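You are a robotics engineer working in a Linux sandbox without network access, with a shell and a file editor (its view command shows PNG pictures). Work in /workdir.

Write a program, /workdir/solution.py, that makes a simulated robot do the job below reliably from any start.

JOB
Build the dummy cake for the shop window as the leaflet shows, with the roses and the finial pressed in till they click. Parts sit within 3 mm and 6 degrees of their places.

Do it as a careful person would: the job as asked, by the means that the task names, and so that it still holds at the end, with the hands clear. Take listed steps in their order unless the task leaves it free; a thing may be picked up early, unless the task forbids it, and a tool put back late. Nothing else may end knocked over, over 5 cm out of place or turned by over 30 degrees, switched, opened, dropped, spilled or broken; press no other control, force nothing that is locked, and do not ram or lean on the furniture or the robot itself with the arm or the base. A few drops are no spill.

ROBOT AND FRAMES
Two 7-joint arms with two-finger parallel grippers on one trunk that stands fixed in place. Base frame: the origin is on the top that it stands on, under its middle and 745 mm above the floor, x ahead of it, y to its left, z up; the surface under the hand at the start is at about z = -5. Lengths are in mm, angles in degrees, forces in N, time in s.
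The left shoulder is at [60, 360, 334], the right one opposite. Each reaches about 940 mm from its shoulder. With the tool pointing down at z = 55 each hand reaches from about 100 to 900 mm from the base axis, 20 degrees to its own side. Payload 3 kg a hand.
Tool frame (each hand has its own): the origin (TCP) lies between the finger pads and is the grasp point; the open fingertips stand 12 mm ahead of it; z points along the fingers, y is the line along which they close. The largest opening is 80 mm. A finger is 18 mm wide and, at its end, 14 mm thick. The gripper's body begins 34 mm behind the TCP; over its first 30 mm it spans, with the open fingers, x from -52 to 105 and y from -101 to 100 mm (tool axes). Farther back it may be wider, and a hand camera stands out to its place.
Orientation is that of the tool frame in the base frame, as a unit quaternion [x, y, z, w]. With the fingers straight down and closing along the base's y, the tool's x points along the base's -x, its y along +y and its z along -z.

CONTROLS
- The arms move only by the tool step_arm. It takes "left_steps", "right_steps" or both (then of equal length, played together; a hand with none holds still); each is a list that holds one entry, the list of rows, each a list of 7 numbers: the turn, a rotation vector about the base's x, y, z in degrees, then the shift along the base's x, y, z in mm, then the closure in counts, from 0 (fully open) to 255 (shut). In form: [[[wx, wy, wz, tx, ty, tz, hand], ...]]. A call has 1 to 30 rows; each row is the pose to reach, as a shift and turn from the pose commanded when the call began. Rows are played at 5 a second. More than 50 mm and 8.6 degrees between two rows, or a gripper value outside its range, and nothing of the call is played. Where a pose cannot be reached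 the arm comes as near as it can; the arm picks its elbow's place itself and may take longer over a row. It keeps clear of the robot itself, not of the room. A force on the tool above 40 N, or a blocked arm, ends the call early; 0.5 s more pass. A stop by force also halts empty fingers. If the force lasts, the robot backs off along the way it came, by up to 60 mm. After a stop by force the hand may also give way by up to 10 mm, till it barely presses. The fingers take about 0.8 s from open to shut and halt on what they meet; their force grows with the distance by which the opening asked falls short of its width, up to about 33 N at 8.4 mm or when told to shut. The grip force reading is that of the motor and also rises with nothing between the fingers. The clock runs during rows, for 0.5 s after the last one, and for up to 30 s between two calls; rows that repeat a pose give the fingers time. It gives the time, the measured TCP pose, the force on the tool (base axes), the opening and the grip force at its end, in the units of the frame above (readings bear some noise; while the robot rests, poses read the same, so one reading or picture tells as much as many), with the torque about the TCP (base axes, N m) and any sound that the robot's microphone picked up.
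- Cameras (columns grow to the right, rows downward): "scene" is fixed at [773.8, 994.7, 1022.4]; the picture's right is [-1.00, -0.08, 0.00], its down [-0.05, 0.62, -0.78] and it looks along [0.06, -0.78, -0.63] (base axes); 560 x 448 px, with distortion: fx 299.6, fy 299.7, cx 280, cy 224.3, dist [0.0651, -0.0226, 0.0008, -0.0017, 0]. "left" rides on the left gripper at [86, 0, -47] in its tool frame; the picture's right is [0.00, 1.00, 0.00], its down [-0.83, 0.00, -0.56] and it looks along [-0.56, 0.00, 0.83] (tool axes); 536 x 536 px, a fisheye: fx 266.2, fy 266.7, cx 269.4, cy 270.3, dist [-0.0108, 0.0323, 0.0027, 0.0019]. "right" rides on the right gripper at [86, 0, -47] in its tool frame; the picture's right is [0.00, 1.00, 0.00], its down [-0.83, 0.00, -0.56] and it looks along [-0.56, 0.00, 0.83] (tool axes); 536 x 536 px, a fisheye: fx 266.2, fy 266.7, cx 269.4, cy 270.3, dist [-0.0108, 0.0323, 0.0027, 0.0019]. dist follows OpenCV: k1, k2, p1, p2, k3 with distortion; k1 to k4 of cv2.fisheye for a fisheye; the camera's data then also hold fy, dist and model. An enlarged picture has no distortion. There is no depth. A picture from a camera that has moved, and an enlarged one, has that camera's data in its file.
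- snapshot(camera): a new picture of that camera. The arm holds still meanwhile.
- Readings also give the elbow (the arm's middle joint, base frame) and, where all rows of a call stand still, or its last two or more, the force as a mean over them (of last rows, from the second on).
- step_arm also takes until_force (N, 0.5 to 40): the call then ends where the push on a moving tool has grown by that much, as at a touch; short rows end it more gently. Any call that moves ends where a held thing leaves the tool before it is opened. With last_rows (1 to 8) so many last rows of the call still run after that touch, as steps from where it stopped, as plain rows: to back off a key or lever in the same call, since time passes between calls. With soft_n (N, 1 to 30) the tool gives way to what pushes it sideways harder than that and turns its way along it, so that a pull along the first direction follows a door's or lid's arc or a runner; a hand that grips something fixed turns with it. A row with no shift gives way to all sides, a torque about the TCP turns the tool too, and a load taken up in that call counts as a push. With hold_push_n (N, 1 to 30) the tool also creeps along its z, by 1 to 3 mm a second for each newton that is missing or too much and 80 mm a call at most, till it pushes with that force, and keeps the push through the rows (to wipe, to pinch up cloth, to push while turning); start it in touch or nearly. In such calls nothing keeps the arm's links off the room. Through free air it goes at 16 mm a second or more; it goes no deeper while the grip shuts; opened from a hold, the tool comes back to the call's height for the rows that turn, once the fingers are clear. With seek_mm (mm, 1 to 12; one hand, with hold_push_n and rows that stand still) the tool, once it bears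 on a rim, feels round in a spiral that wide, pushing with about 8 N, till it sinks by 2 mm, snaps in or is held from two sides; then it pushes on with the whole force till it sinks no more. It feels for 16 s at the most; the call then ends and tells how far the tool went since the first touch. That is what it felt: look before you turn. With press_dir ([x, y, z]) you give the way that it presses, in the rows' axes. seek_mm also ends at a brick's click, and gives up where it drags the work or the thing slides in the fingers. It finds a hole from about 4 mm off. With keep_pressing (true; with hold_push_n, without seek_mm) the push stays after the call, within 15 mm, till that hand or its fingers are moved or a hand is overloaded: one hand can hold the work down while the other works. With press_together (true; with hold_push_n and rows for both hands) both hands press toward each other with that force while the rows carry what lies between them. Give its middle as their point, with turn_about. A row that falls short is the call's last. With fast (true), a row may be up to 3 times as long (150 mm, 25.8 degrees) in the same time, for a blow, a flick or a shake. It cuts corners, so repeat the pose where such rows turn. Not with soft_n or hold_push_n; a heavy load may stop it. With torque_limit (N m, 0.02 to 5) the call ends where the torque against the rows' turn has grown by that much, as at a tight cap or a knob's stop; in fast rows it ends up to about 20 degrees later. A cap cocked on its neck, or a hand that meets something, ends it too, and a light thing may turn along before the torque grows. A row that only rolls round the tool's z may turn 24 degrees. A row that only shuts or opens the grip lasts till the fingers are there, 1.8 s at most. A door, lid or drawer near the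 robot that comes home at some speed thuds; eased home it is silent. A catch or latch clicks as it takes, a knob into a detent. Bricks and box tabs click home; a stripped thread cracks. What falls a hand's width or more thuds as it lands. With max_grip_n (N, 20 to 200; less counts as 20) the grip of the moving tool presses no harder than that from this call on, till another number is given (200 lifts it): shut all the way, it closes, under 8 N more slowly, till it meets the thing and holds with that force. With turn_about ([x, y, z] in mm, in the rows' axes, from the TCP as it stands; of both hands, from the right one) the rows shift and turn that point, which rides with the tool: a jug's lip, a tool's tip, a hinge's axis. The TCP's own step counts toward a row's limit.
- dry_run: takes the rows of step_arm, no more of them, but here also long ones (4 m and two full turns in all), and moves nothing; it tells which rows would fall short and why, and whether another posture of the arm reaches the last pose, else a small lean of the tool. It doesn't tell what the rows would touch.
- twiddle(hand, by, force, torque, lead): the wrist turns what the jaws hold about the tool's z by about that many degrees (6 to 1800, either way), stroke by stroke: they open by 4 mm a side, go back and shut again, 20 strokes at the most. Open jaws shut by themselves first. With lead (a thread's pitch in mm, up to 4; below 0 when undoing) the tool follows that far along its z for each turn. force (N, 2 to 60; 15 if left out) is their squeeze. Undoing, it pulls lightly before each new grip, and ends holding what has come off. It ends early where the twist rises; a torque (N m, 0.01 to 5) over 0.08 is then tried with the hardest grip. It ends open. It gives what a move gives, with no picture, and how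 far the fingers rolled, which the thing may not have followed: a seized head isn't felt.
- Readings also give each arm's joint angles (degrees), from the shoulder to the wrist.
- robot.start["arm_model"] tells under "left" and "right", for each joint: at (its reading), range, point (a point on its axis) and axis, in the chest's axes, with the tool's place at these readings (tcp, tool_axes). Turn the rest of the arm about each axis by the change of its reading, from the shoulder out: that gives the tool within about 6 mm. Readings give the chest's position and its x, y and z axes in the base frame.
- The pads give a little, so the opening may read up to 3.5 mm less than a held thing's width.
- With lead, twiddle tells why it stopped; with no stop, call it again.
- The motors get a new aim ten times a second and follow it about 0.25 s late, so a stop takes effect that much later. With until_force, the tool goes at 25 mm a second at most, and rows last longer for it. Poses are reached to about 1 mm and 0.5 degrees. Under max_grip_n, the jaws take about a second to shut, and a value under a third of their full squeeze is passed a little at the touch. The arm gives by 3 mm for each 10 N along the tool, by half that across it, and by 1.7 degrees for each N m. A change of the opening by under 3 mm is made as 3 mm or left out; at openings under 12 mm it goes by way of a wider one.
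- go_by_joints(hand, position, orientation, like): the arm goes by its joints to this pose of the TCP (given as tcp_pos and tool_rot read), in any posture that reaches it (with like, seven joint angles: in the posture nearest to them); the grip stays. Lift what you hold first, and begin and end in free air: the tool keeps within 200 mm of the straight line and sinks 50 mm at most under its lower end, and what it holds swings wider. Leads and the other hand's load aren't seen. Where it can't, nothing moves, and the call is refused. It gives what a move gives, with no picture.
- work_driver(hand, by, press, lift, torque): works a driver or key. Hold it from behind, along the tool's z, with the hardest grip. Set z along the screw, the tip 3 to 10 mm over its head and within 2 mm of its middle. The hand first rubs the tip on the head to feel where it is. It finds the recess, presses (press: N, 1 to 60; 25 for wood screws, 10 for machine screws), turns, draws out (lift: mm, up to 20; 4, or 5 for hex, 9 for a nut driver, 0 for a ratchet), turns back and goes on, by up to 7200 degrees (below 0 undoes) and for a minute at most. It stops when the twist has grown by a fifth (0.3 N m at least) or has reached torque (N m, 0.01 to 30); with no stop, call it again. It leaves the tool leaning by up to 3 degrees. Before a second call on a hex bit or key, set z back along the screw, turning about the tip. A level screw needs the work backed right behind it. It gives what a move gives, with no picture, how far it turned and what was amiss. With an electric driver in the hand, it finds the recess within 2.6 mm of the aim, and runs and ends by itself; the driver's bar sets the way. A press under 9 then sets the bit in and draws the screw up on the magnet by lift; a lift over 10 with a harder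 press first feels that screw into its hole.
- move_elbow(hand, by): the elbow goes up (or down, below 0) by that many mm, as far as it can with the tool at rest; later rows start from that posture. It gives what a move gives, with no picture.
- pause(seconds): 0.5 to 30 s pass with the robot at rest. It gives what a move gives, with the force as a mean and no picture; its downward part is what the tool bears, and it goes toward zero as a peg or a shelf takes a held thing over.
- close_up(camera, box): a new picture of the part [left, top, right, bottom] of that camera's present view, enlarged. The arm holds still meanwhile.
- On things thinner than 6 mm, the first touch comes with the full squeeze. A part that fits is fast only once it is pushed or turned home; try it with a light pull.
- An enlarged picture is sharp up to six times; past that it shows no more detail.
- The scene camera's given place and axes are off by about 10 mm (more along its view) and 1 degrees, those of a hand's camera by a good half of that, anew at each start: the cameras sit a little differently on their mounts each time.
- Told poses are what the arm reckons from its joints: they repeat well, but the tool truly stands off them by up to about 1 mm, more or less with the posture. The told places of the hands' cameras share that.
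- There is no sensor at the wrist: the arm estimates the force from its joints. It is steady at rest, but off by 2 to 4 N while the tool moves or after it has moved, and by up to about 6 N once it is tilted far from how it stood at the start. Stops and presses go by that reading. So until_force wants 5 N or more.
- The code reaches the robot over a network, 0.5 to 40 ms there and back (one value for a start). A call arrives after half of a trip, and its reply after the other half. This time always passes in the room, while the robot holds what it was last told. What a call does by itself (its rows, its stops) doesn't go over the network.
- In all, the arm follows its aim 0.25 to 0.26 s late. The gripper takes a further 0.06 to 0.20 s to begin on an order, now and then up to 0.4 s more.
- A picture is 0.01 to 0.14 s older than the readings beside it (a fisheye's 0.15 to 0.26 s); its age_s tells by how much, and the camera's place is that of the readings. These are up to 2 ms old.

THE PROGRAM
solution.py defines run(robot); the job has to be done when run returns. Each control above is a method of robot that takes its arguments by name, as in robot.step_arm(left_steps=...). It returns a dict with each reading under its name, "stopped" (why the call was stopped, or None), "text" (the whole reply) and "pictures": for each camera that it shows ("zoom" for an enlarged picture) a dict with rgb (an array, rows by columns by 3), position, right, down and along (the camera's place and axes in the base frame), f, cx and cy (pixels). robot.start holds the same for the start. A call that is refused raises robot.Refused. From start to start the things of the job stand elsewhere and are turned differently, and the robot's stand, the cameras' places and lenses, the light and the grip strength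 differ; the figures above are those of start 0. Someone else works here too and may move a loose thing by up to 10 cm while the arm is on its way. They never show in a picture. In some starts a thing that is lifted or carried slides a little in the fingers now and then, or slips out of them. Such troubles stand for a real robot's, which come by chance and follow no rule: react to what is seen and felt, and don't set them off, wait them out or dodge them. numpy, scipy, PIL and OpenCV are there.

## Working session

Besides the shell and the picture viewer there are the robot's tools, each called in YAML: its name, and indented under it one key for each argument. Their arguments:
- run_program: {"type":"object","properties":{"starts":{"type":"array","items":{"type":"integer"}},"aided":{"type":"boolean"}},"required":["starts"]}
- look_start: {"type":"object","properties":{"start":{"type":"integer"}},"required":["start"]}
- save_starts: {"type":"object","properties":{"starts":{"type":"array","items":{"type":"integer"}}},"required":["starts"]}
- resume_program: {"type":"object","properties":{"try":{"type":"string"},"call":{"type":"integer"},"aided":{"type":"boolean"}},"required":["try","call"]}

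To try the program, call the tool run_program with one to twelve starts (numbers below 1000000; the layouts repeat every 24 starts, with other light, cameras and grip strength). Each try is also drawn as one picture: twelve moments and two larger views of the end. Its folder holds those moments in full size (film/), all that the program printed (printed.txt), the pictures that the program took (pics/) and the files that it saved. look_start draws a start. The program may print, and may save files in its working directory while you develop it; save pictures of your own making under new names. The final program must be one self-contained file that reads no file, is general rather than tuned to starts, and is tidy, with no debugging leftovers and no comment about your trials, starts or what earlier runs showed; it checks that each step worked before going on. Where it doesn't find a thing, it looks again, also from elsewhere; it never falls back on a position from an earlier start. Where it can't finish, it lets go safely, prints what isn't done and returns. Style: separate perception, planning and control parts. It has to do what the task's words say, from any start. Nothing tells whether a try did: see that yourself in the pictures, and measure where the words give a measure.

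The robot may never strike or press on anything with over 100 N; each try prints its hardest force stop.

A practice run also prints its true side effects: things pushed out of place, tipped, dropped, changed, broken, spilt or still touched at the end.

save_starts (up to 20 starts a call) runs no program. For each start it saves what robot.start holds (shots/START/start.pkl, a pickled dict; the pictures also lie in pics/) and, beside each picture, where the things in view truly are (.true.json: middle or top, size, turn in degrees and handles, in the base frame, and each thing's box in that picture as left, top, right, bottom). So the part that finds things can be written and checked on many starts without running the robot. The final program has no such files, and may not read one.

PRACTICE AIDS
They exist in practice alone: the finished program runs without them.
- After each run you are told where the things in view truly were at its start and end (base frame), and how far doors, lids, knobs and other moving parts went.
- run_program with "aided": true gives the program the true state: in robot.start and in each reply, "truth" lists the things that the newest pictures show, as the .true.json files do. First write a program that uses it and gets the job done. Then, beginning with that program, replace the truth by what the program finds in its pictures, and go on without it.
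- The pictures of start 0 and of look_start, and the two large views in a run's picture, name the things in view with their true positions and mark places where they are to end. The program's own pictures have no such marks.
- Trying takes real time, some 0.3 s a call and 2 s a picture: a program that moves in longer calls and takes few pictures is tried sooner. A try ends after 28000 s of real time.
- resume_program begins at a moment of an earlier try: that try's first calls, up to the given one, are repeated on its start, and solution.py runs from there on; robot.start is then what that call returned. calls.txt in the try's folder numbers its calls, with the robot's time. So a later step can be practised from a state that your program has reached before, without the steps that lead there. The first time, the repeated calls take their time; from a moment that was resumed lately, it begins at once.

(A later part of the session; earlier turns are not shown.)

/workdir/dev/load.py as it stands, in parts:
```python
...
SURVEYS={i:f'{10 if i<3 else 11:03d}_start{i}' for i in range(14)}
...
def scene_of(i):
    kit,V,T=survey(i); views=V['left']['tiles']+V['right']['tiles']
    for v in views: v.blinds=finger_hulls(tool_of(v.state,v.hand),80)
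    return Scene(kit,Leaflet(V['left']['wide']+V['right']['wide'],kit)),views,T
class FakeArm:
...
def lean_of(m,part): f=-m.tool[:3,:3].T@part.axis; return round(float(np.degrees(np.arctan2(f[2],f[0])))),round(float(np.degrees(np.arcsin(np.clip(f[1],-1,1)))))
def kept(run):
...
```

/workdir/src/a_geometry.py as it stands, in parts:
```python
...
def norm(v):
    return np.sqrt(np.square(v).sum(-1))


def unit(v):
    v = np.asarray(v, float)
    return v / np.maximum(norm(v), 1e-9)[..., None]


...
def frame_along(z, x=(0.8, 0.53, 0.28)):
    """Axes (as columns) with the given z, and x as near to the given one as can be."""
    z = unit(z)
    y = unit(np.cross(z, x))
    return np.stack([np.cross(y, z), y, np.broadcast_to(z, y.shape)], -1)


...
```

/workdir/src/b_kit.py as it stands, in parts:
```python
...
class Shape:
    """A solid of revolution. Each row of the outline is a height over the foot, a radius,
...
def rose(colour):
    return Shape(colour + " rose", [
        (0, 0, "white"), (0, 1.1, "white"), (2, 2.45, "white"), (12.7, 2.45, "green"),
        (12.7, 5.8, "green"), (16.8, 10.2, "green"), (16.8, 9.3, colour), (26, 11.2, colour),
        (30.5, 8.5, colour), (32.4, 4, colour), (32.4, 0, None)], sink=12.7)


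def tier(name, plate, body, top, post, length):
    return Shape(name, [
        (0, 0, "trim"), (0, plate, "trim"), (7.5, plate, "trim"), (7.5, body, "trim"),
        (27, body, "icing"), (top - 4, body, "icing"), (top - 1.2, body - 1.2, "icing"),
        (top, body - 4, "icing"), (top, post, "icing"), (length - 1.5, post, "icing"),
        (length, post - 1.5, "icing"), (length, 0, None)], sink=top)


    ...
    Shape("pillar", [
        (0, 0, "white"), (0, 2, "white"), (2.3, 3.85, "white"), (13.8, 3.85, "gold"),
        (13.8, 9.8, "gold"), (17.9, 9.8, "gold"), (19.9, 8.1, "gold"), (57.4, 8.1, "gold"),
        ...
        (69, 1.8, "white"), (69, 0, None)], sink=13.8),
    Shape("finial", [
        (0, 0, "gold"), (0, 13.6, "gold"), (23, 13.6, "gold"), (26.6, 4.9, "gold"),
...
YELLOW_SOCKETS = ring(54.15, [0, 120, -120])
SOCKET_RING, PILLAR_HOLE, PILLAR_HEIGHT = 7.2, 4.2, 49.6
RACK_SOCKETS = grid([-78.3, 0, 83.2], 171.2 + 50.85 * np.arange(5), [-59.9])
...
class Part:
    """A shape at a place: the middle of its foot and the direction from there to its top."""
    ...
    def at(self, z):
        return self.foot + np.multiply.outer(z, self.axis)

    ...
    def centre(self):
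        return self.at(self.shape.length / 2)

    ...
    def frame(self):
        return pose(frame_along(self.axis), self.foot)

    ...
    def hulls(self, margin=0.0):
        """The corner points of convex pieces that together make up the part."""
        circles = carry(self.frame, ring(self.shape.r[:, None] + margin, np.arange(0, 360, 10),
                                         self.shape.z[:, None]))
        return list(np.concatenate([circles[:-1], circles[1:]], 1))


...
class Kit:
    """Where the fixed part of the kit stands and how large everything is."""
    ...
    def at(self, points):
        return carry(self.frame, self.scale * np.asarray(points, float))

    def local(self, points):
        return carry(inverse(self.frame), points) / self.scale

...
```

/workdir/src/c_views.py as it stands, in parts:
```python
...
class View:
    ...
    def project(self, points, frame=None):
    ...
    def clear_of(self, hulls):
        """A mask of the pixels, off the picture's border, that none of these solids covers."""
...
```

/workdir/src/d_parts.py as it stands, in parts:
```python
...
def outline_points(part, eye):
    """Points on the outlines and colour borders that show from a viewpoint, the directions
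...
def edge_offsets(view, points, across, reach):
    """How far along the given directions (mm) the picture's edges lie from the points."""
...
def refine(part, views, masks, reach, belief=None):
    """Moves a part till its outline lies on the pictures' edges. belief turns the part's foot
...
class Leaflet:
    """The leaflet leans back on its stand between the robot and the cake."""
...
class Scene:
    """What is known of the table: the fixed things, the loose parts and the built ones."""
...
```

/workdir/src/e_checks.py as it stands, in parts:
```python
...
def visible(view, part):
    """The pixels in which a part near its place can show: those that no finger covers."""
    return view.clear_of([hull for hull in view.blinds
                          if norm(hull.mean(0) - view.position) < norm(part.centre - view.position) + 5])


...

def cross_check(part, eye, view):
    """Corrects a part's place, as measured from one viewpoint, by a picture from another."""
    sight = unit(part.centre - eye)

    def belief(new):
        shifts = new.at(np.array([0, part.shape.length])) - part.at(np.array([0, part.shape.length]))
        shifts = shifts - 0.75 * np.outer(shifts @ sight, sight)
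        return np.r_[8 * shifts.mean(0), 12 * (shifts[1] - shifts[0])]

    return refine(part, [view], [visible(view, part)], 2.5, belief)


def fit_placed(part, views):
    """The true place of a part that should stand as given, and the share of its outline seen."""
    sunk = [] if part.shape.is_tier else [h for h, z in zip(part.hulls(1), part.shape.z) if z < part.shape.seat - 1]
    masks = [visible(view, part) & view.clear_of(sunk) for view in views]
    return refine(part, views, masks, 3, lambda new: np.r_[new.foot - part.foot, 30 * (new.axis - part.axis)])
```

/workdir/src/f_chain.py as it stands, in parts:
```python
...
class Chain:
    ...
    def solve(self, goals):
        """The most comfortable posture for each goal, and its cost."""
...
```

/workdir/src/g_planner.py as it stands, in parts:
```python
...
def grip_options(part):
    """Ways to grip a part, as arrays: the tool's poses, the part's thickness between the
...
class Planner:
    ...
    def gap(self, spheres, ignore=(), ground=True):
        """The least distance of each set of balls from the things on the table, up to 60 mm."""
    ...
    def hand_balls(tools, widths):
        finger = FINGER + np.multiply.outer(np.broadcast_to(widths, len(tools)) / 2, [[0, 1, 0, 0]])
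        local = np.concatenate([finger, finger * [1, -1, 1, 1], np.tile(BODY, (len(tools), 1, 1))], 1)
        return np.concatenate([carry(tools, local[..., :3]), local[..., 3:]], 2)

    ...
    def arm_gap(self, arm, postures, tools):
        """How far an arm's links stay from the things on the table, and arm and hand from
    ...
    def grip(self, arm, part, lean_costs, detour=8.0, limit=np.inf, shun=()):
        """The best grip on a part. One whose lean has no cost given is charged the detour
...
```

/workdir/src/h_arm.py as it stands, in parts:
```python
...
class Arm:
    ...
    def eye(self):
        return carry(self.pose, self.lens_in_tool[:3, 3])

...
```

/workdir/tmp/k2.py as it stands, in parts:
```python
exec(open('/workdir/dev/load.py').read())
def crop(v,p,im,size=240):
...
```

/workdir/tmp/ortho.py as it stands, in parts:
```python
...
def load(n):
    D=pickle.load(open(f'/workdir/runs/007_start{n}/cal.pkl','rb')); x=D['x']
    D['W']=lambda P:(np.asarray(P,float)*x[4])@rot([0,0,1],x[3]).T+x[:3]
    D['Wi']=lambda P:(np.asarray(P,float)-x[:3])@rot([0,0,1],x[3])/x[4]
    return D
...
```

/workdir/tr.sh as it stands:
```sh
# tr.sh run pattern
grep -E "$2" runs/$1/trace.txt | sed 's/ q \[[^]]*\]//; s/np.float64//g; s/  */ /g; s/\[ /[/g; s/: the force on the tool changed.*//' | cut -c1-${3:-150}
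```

View /workdir/tmp/a.png

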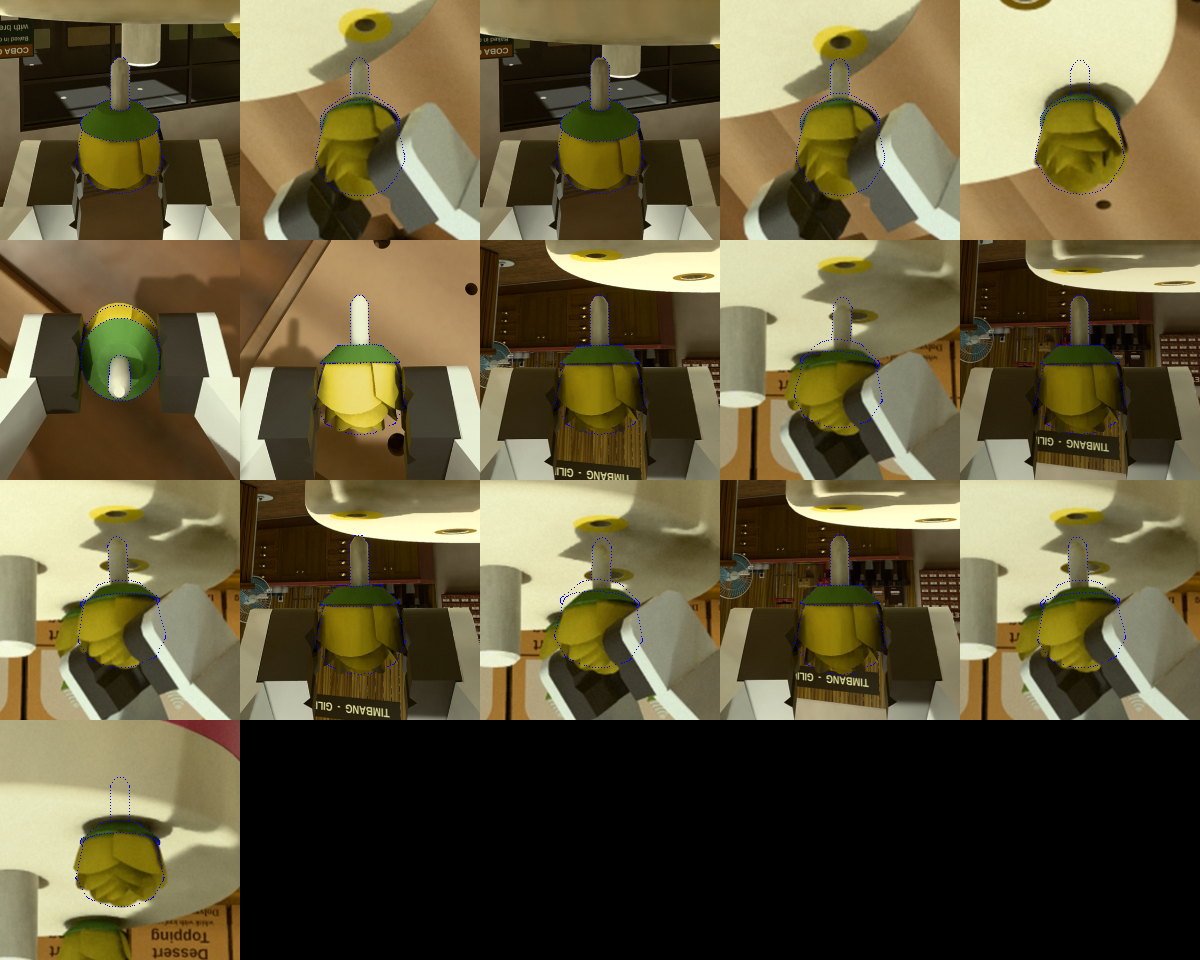

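```bash
cd /workdir && cat > tmp/cal.py <<'EOF'
exec(open('/workdir/dev/load.py').read())
name,tags,near=sys.argv[1],sys.argv[2],sys.argv[3]=='near'; items=[]
for run in sys.argv[4:]:
    for k in kept(run):
        if name in k['parts'][0].shape.name and k['tag'] in tags:
            for v in k['views']:
                p=k['parts'][0 if k['tag']!='held' else 1]
                if k['tag']=='placed': v.told=v.raw
                if (norm(v.position-p.centre)<200)==near: items.append([v,p,k['tag'],run])
O=np.array([r[:2] for r in items[0][1].shape.outline],float); O0=O.copy(); n=len(O)
for it in range(4):
    A=[];b=[];sh=[]
    for j,(v,p0,tag,run) in enumerate(items):
        shape=Shape(p0.shape.name,[(*o,r[2]) for o,r in zip(O,p0.shape.outline)],p0.shape.sink,p0.shape.scale); p=Part(shape,p0.foot,p0.axis)
        m=visible(v,p)
        if tag=='placed' and not shape.is_tier: m&=v.clear_of([h for h,z in zip(p.hulls(1.5),shape.z) if z<shape.seat-1])
        s=unit(p.centre-v.position)
        q,share=refine(p,[v],[m],3,lambda new:np.r_[30*(new.centre-p.centre)@s,60*(new.axis-p.axis)]); sh.append(share)
        if share<.6: continue
        P,N,T=outline_points(q,v.position); x,y=np.clip(v.project(P)+.5,0,v.size-1).astype(int).T; ok=m[y,x]>0; P,N,T=P[ok],N[ok],T[ok]
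        off,st=edge_offsets(v,P,N,.9); z=(P-q.foot)@q.axis; rad=P-q.at(z); r=norm(rad); rad=unit(rad)
        dz,dr=z[:,None]-shape.z[:-1],r[:,None]-shape.r[:-1]; ri,fl=np.diff(shape.z),np.diff(shape.r); t=np.clip((dz*ri+dr*fl)/(ri**2+fl**2),0,1); band=np.hypot(dz-t*ri,dr-t*fl).argmin(1); t=t[np.arange(len(t)),band]
        W=np.zeros((len(P),n)); W[np.arange(len(t)),band]=1-t; W[np.arange(len(t)),band+1]=t
        E=np.zeros((len(P),2*len(items))); E[:,2*j:2*j+2]=N@frame_along(s)[:,:2]
        w=np.minimum(st/.3,1)/np.hypot(1,off/.3)
        A.append(w[:,None]*np.c_[W*(N@q.axis)[:,None],W*(N*rad).sum(1)[:,None],E]); b.append(w*off)
    A=np.vstack(A);b=np.concatenate(b); R=[np.eye(A.shape[1])*.7]
    for c in(0,1):
        for i in range(n-1):
            if O0[i,c]==O0[i+1,c]: e=np.zeros(A.shape[1]); e[c*n+i]=1e3; e[c*n+i+1]=-1e3; R.append(e[None])
    R=np.vstack(R); x=np.linalg.lstsq(np.vstack([A,R]),np.r_[b,np.zeros(len(R))],rcond=None)[0]
    O+=x[:2*n].reshape(2,n).T; O[:,0]=np.maximum.accumulate(O[:,0])
print(len(items),np.round(sh,2).tolist()); print(O.round(2).tolist())
EOF
R="012_start0 012_start1 012_start3 013_start0 013_start1 013_start3"; python3 tmp/cal.py pillar placed,cross,held far $R & python3 tmp/cal.py rose cross,held far $R; wait; python3 tmp/cal.py pillar placed near $R
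```

```text
19 [0.72, 0.82, 0.87, 0.78, 0.88, 0.91, 0.94, 0.89, 0.79, 0.87, 0.86, 0.92, 0.81, 0.86, 0.83, 0.52, 0.85, 0.82, 0.82]
[[0.14, -0.0], [0.14, 1.27], [2.18, 2.54], [12.77, 2.54], [12.77, 5.78], [17.05, 9.93], [17.05, 9.82], [25.29, 11.2], [29.71, 8.65], [32.08, 3.98], [32.08, 0.0]]
41 [0.85, 0.94, 0.96, 0.96, 0.99, 1.0, 0.94, 0.96, 1.0, 0.97, 0.95, 0.98, 0.97, 0.99, 0.94, 0.97, 1.0, 0.98, 0.97, 1.0, 0.93, 1.0, 0.99, 0.99, 0.99, 0.99, 0.97, 0.96, 0.93, 0.98, 0.96, 0.99, 0.91, 0.48, 0.96, 0.98, 0.97, 1.0, 0.97, 0.96, 1.0]
[[0.15, -0.0], [0.15, 2.51], [2.08, 3.74], [13.97, 3.74], [13.97, 9.61], [17.87, 9.61], [20.37, 7.88], [56.94, 7.88], [59.2, 9.63], [63.14, 9.63], [63.15, 3.87], [65.45, 3.87], [68.99, 1.73], [68.99, -0.0]]
3 [0.97, 0.98, 1.0]
[[-0.0, -0.0], [-0.0, 2.0], [2.3, 3.85], [13.78, 3.85], [13.78, 9.62], [18.0, 9.62], [19.9, 7.88], [57.75, 7.88], [59.3, 9.63], [63.14, 9.63], [63.14, 3.87], [65.26, 3.87], [68.97, 1.8], [68.97, -0.0]]
```

```bash
cd /workdir && python3 - <<'EOF'
p='/workdir/src/b_kit.py'; s=open(p).read()
a=s.index('        (0, 0, "white"), (0, 1.1'); b=s.index('def tier(')
s=s[:a]+'''        (0, 0, "white"), (0, 1.15, "white"), (2.1, 2.47, "white"), (12.7, 2.47, "green"),
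        (12.7, 5.8, "green"), (16.9, 10, "green"), (16.9, 9.4, colour), (25.5, 11.2, colour),
        (30, 8.6, colour), (32.2, 4, colour), (32.2, 0, None)], sink=12.7)


'''+s[b:]
a=s.index('        (0, 0, "white"), (0, 2, "white")'); b=s.index('    Shape("finial"')
s=s[:a]+'''        (0, 0, "white"), (0, 2, "white"), (2.3, 3.83, "white"), (13.8, 3.83, "gold"),
        (13.8, 9.62, "gold"), (17.9, 9.62, "gold"), (19.9, 7.88, "gold"), (57.4, 7.88, "gold"),
        (59.3, 9.62, "gold"), (63.1, 9.62, "gold"), (63.1, 3.85, "white"), (65.3, 3.85, "white"),
        (69, 1.8, "white"), (69, 0, None)], sink=13.8),
'''+s[b:]
s=s.replace("7.2, 4.2, 49.6","7.2, 4.2, 49.0")
open(p,'w').write(s)
p='/workdir/src/e_checks.py'; s=open(p).read()
a=s.index('def cross_check'); b=s.index('def fit_placed')
s=s[:a]+'''def cross_check(part, eye, view):
    """Corrects a part's place, as measured from one viewpoint, by a picture from another.
    What that picture cannot tell, its depth, is taken from the first measurement."""
    first, second = unit(part.centre - eye), unit(part.centre - view.position)
    settled = unit(second - 0.8 * first * (first @ second))

    def belief(new):
        changes = np.array([new.centre - part.centre, (new.axis - part.axis) * 60])
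        return np.r_[2 * changes.ravel(), 20 * changes @ settled]

    return refine(part, [view], [visible(view, part)], 3, belief)


'''+s[b:]
open(p,'w').write(s)
p='/workdir/src/g_planner.py'; s=open(p).read()
s=s.replace("16.2)","15.8)").replace("19.6)","19.3)")
open(p,'w').write(s)
EOF
cat >> dev/load.py <<'EOF'
def planning(i):
    f=f'/workdir/tmp/leaf{i}.pkl'
    if not os.path.exists(f): sc=scene_of(i)[0]; pickle.dump((sc.kit.centre,sc.kit.yaw,sc.kit.scale,sc.leaflet.__dict__),open(f,'wb'))
    c,y,s,d=pickle.load(open(f,'rb')); kit=Kit(c,y,s); L=Leaflet.__new__(Leaflet); L.__dict__=d; sc=Scene(kit,L)
    start=pickle.load(open(f'/workdir/runs/{SURVEYS[i]}/pics.pkl','rb')); arms=[FakeArm(start,'left'),FakeArm(start,'right')]; arms[0].other,arms[1].other=arms[::-1]
    sc.loose=[Part(kit.shapes[n],f,a) for n,f,a in pickle.load(open(f'/workdir/tmp/parts{i}.pkl','rb'))]
    return sc,Planner(sc),arms
EOF
cat > tmp/why.py <<'EOF'
exec(open('/workdir/dev/load.py').read())
for i in range(14):
    sc,P,arms=planning(i); kit=sc.kit; L=sc.loose
    for part in L:
        sc.loose=[part]
        if part.shape.is_tier: continue
        best=min([m for m in [P.grip(a,part,{},0) for a in arms] if m],key=lambda m:m.cost,default=None)
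        if best and best.cost<5: continue
        tools,th,leans,risk=grip_options(part); g=P.gap(P.hand_balls(tools,th+4.5),[part]); k=g>.3; a=arms[0]
        q,c=a.chain.solve(tools[k][:3000]) if k.any() else (0,np.zeros(0)); ok=np.isfinite(c)
        print(i,part.shape.name,kit.local(part.centre).round(),part.centre.round(),part.axis@kit.frame[:3,:3],best and (round(best.cost,1),lean_of(best,part)),len(tools),'free',k.sum(),'ik',ok.sum(),'room',ok.any() and P.arm_gap(a,q[ok],tools[k][:3000][ok]).max().round())
print(arms[0].chain.low,arms[0].chain.high)
EOF
python3 tmp/why.py | sed 's/np.float64//g; s/  */ /g'
```

```text
1 yellow rose [-161. 415. -74.] [352. 309. 12.] [-0. 0.01 -1. ] ((6.1), (-45, 0)) 6480 free 1877 ik 1594 room 29.0
2 yellow rose [-120. 223. -64.] [360. 267. 16.] [-0.33 -0.94 -0.09] ((6.0), (174, 90)) 3888 free 76 ik 43 room 44.0
2 pillar [123. 244. -64.] [592. 315. 15.] [ 0.09 0.99 -0.08] ((5.1), (76, -90)) 6948 free 34 ik 34 room 38.0
3 pink rose [-167. 100. -80.] [411. -6. 5.] [ 0.91 -0.02 0.41] ((11.4), (40, 0)) 4500 free 25 ik 11 room 6.0
3 pink rose [-162. 341. -73.] [424. 224. 12.] [ 0.02 -0.06 -1. ] ((6.9), (-45, 0)) 6480 free 1809 ik 1604 room 29.0
4 pink rose [-12. 422. -72.] [559. 334. 14.] [-0.62 0.03 -0.78] ((6.0), (-43, -38)) 5436 free 144 ik 144 room 33.0
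4 pink rose [106. 432. -73.] [677. 333. 13.] [-0.03 -0.04 -1. ] ((5.5), (-45, 0)) 6480 free 716 ik 686 room 27.0
4 pillar [-142. 149. -80.] [403. 75. 6.] [-0.01 -1. 0.04] ((5.2), (-11, -90)) 7362 free 15 ik 15 room 24.0
4 pillar [-124. 278. -66.] [433. 201. 20.] [ 0.19 -0.98 0.01] ((5.2), (56, -90)) 7326 free 177 ik 119 room 36.0
5 pink rose [178. 56. -73.] [ 726. -147. 10.] [ 0.06 0.03 -1. ] ((9.1), (-60, 0)) 6480 free 236 ik 0 room False
5 yellow rose [-100. 456. -73.] [495. 262. 10.] [-0.04 -0.06 -1. ] ((5.7), (-45, 0)) 6480 free 1949 ik 1798 room 28.0
5 yellow rose [-122. 302. -64.] [460. 116. 19.] [ 0.68 0.73 -0.03] ((5.2), (17, -41)) 4014 free 90 ik 90 room 36.0
5 pillar [-152. 195. -80.] [422. 16. 4.] [-0.18 -0.98 0.03] ((5.2), (-152, -90)) 7362 free 18 ik 18 room 24.0
6 pink rose [-122. 278. -65.] [378. 294. 14.] [0.65 0.76 0.02] ((5.1), (22, -39)) 4086 free 72 ik 67 room 35.0
6 pink rose [-62. 426. -73.] [439. 439. 6.] [ 0.03 -0.05 -1. ] ((5.8), (-45, 0)) 6480 free 292 ik 283 room 27.0
6 yellow rose [124. 319. -65.] [621. 332. 14.] [ 0.16 -0.98 0.11] ((5.4), (-72, 90)) 4014 free 26 ik 26 room 45.0
6 pillar [-161. 127. -79.] [339. 145. -0.] [ 0.34 -0.94 0.02] None 7326 free 5 ik 5 room -21.0
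7 pink rose [120. 227. -63.] [716. 130. 16.] [ 0.43 -0.9 -0.06] ((7.8), (-135, -44)) 3744 free 6 ik 6 room 32.0
8 pink rose [-53. 422. -71.] [431. 299. 12.] [ 0.62 -0.05 -0.78] ((6.0), (-61, -38)) 5364 free 106 ik 106 room 34.0
8 pink rose [178. 48. -72.] [674. -54. 11.] [ 0.02 0. -1. ] ((8.3), (-120, 0)) 6480 free 282 ik 126 room 24.0
8 pillar [-156. 165. -80.] [344. 44. 4.] [ 0.05 -1. 0.03] ((6.1), (-151, -90)) 7362 free 8 ik 8 room 25.0
9 pink rose [-120. 264. -64.] [396. 207. 17.] [0.45 0.86 0.24] ((7.0), (41, -48)) 4176 free 39 ik 25 room 45.0
9 pink rose [ 80. 428. -73.] [602. 361. 8.] [-0.04 0.03 -1. ] ((5.5), (-45, 0)) 6480 free 432 ik 429 room 28.0
9 pillar [-258. 317. -79.] [260. 267. 2.] [0.01 1. 0.03] ((6.1), (-100, -90)) 7362 free 526 ik 65 room 33.0
9 pillar [-164. 216. -79.] [349. 161. 2.] [ 0.16 -0.99 0.05] ((5.2), (79, -90)) 7362 free 56 ik 56 room 37.0
10 pink rose [-54. 424. -73.] [520. 347. 10.] [-0.05 0.04 -1. ] ((7.9), (-48, -3)) 6480 free 166 ik 166 room 29.0
10 yellow rose [-105. 428. -73.] [471. 355. 10.] [-0.08 0. -1. ] ((6.5), (-50, -5)) 6480 free 344 ik 328 room 29.0
12 pink rose [126. 364. -65.] [663. 393. 19.] [-0.42 -0.9 0.1 ] ((7.8), (-126, -90)) 3870 free 9 ik 9 room 36.0
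12 pillar [-205. 205. -80.] [344. 236. 4.] [ 0.89 -0.45 0. ] ((5.8), (-109, 90)) 7326 free 27 ik 27 room 21.0
[-149. -84. -149. 38. -149. -18. -193.] [149. 84. 149. 165. 149. 164. 103.]
```

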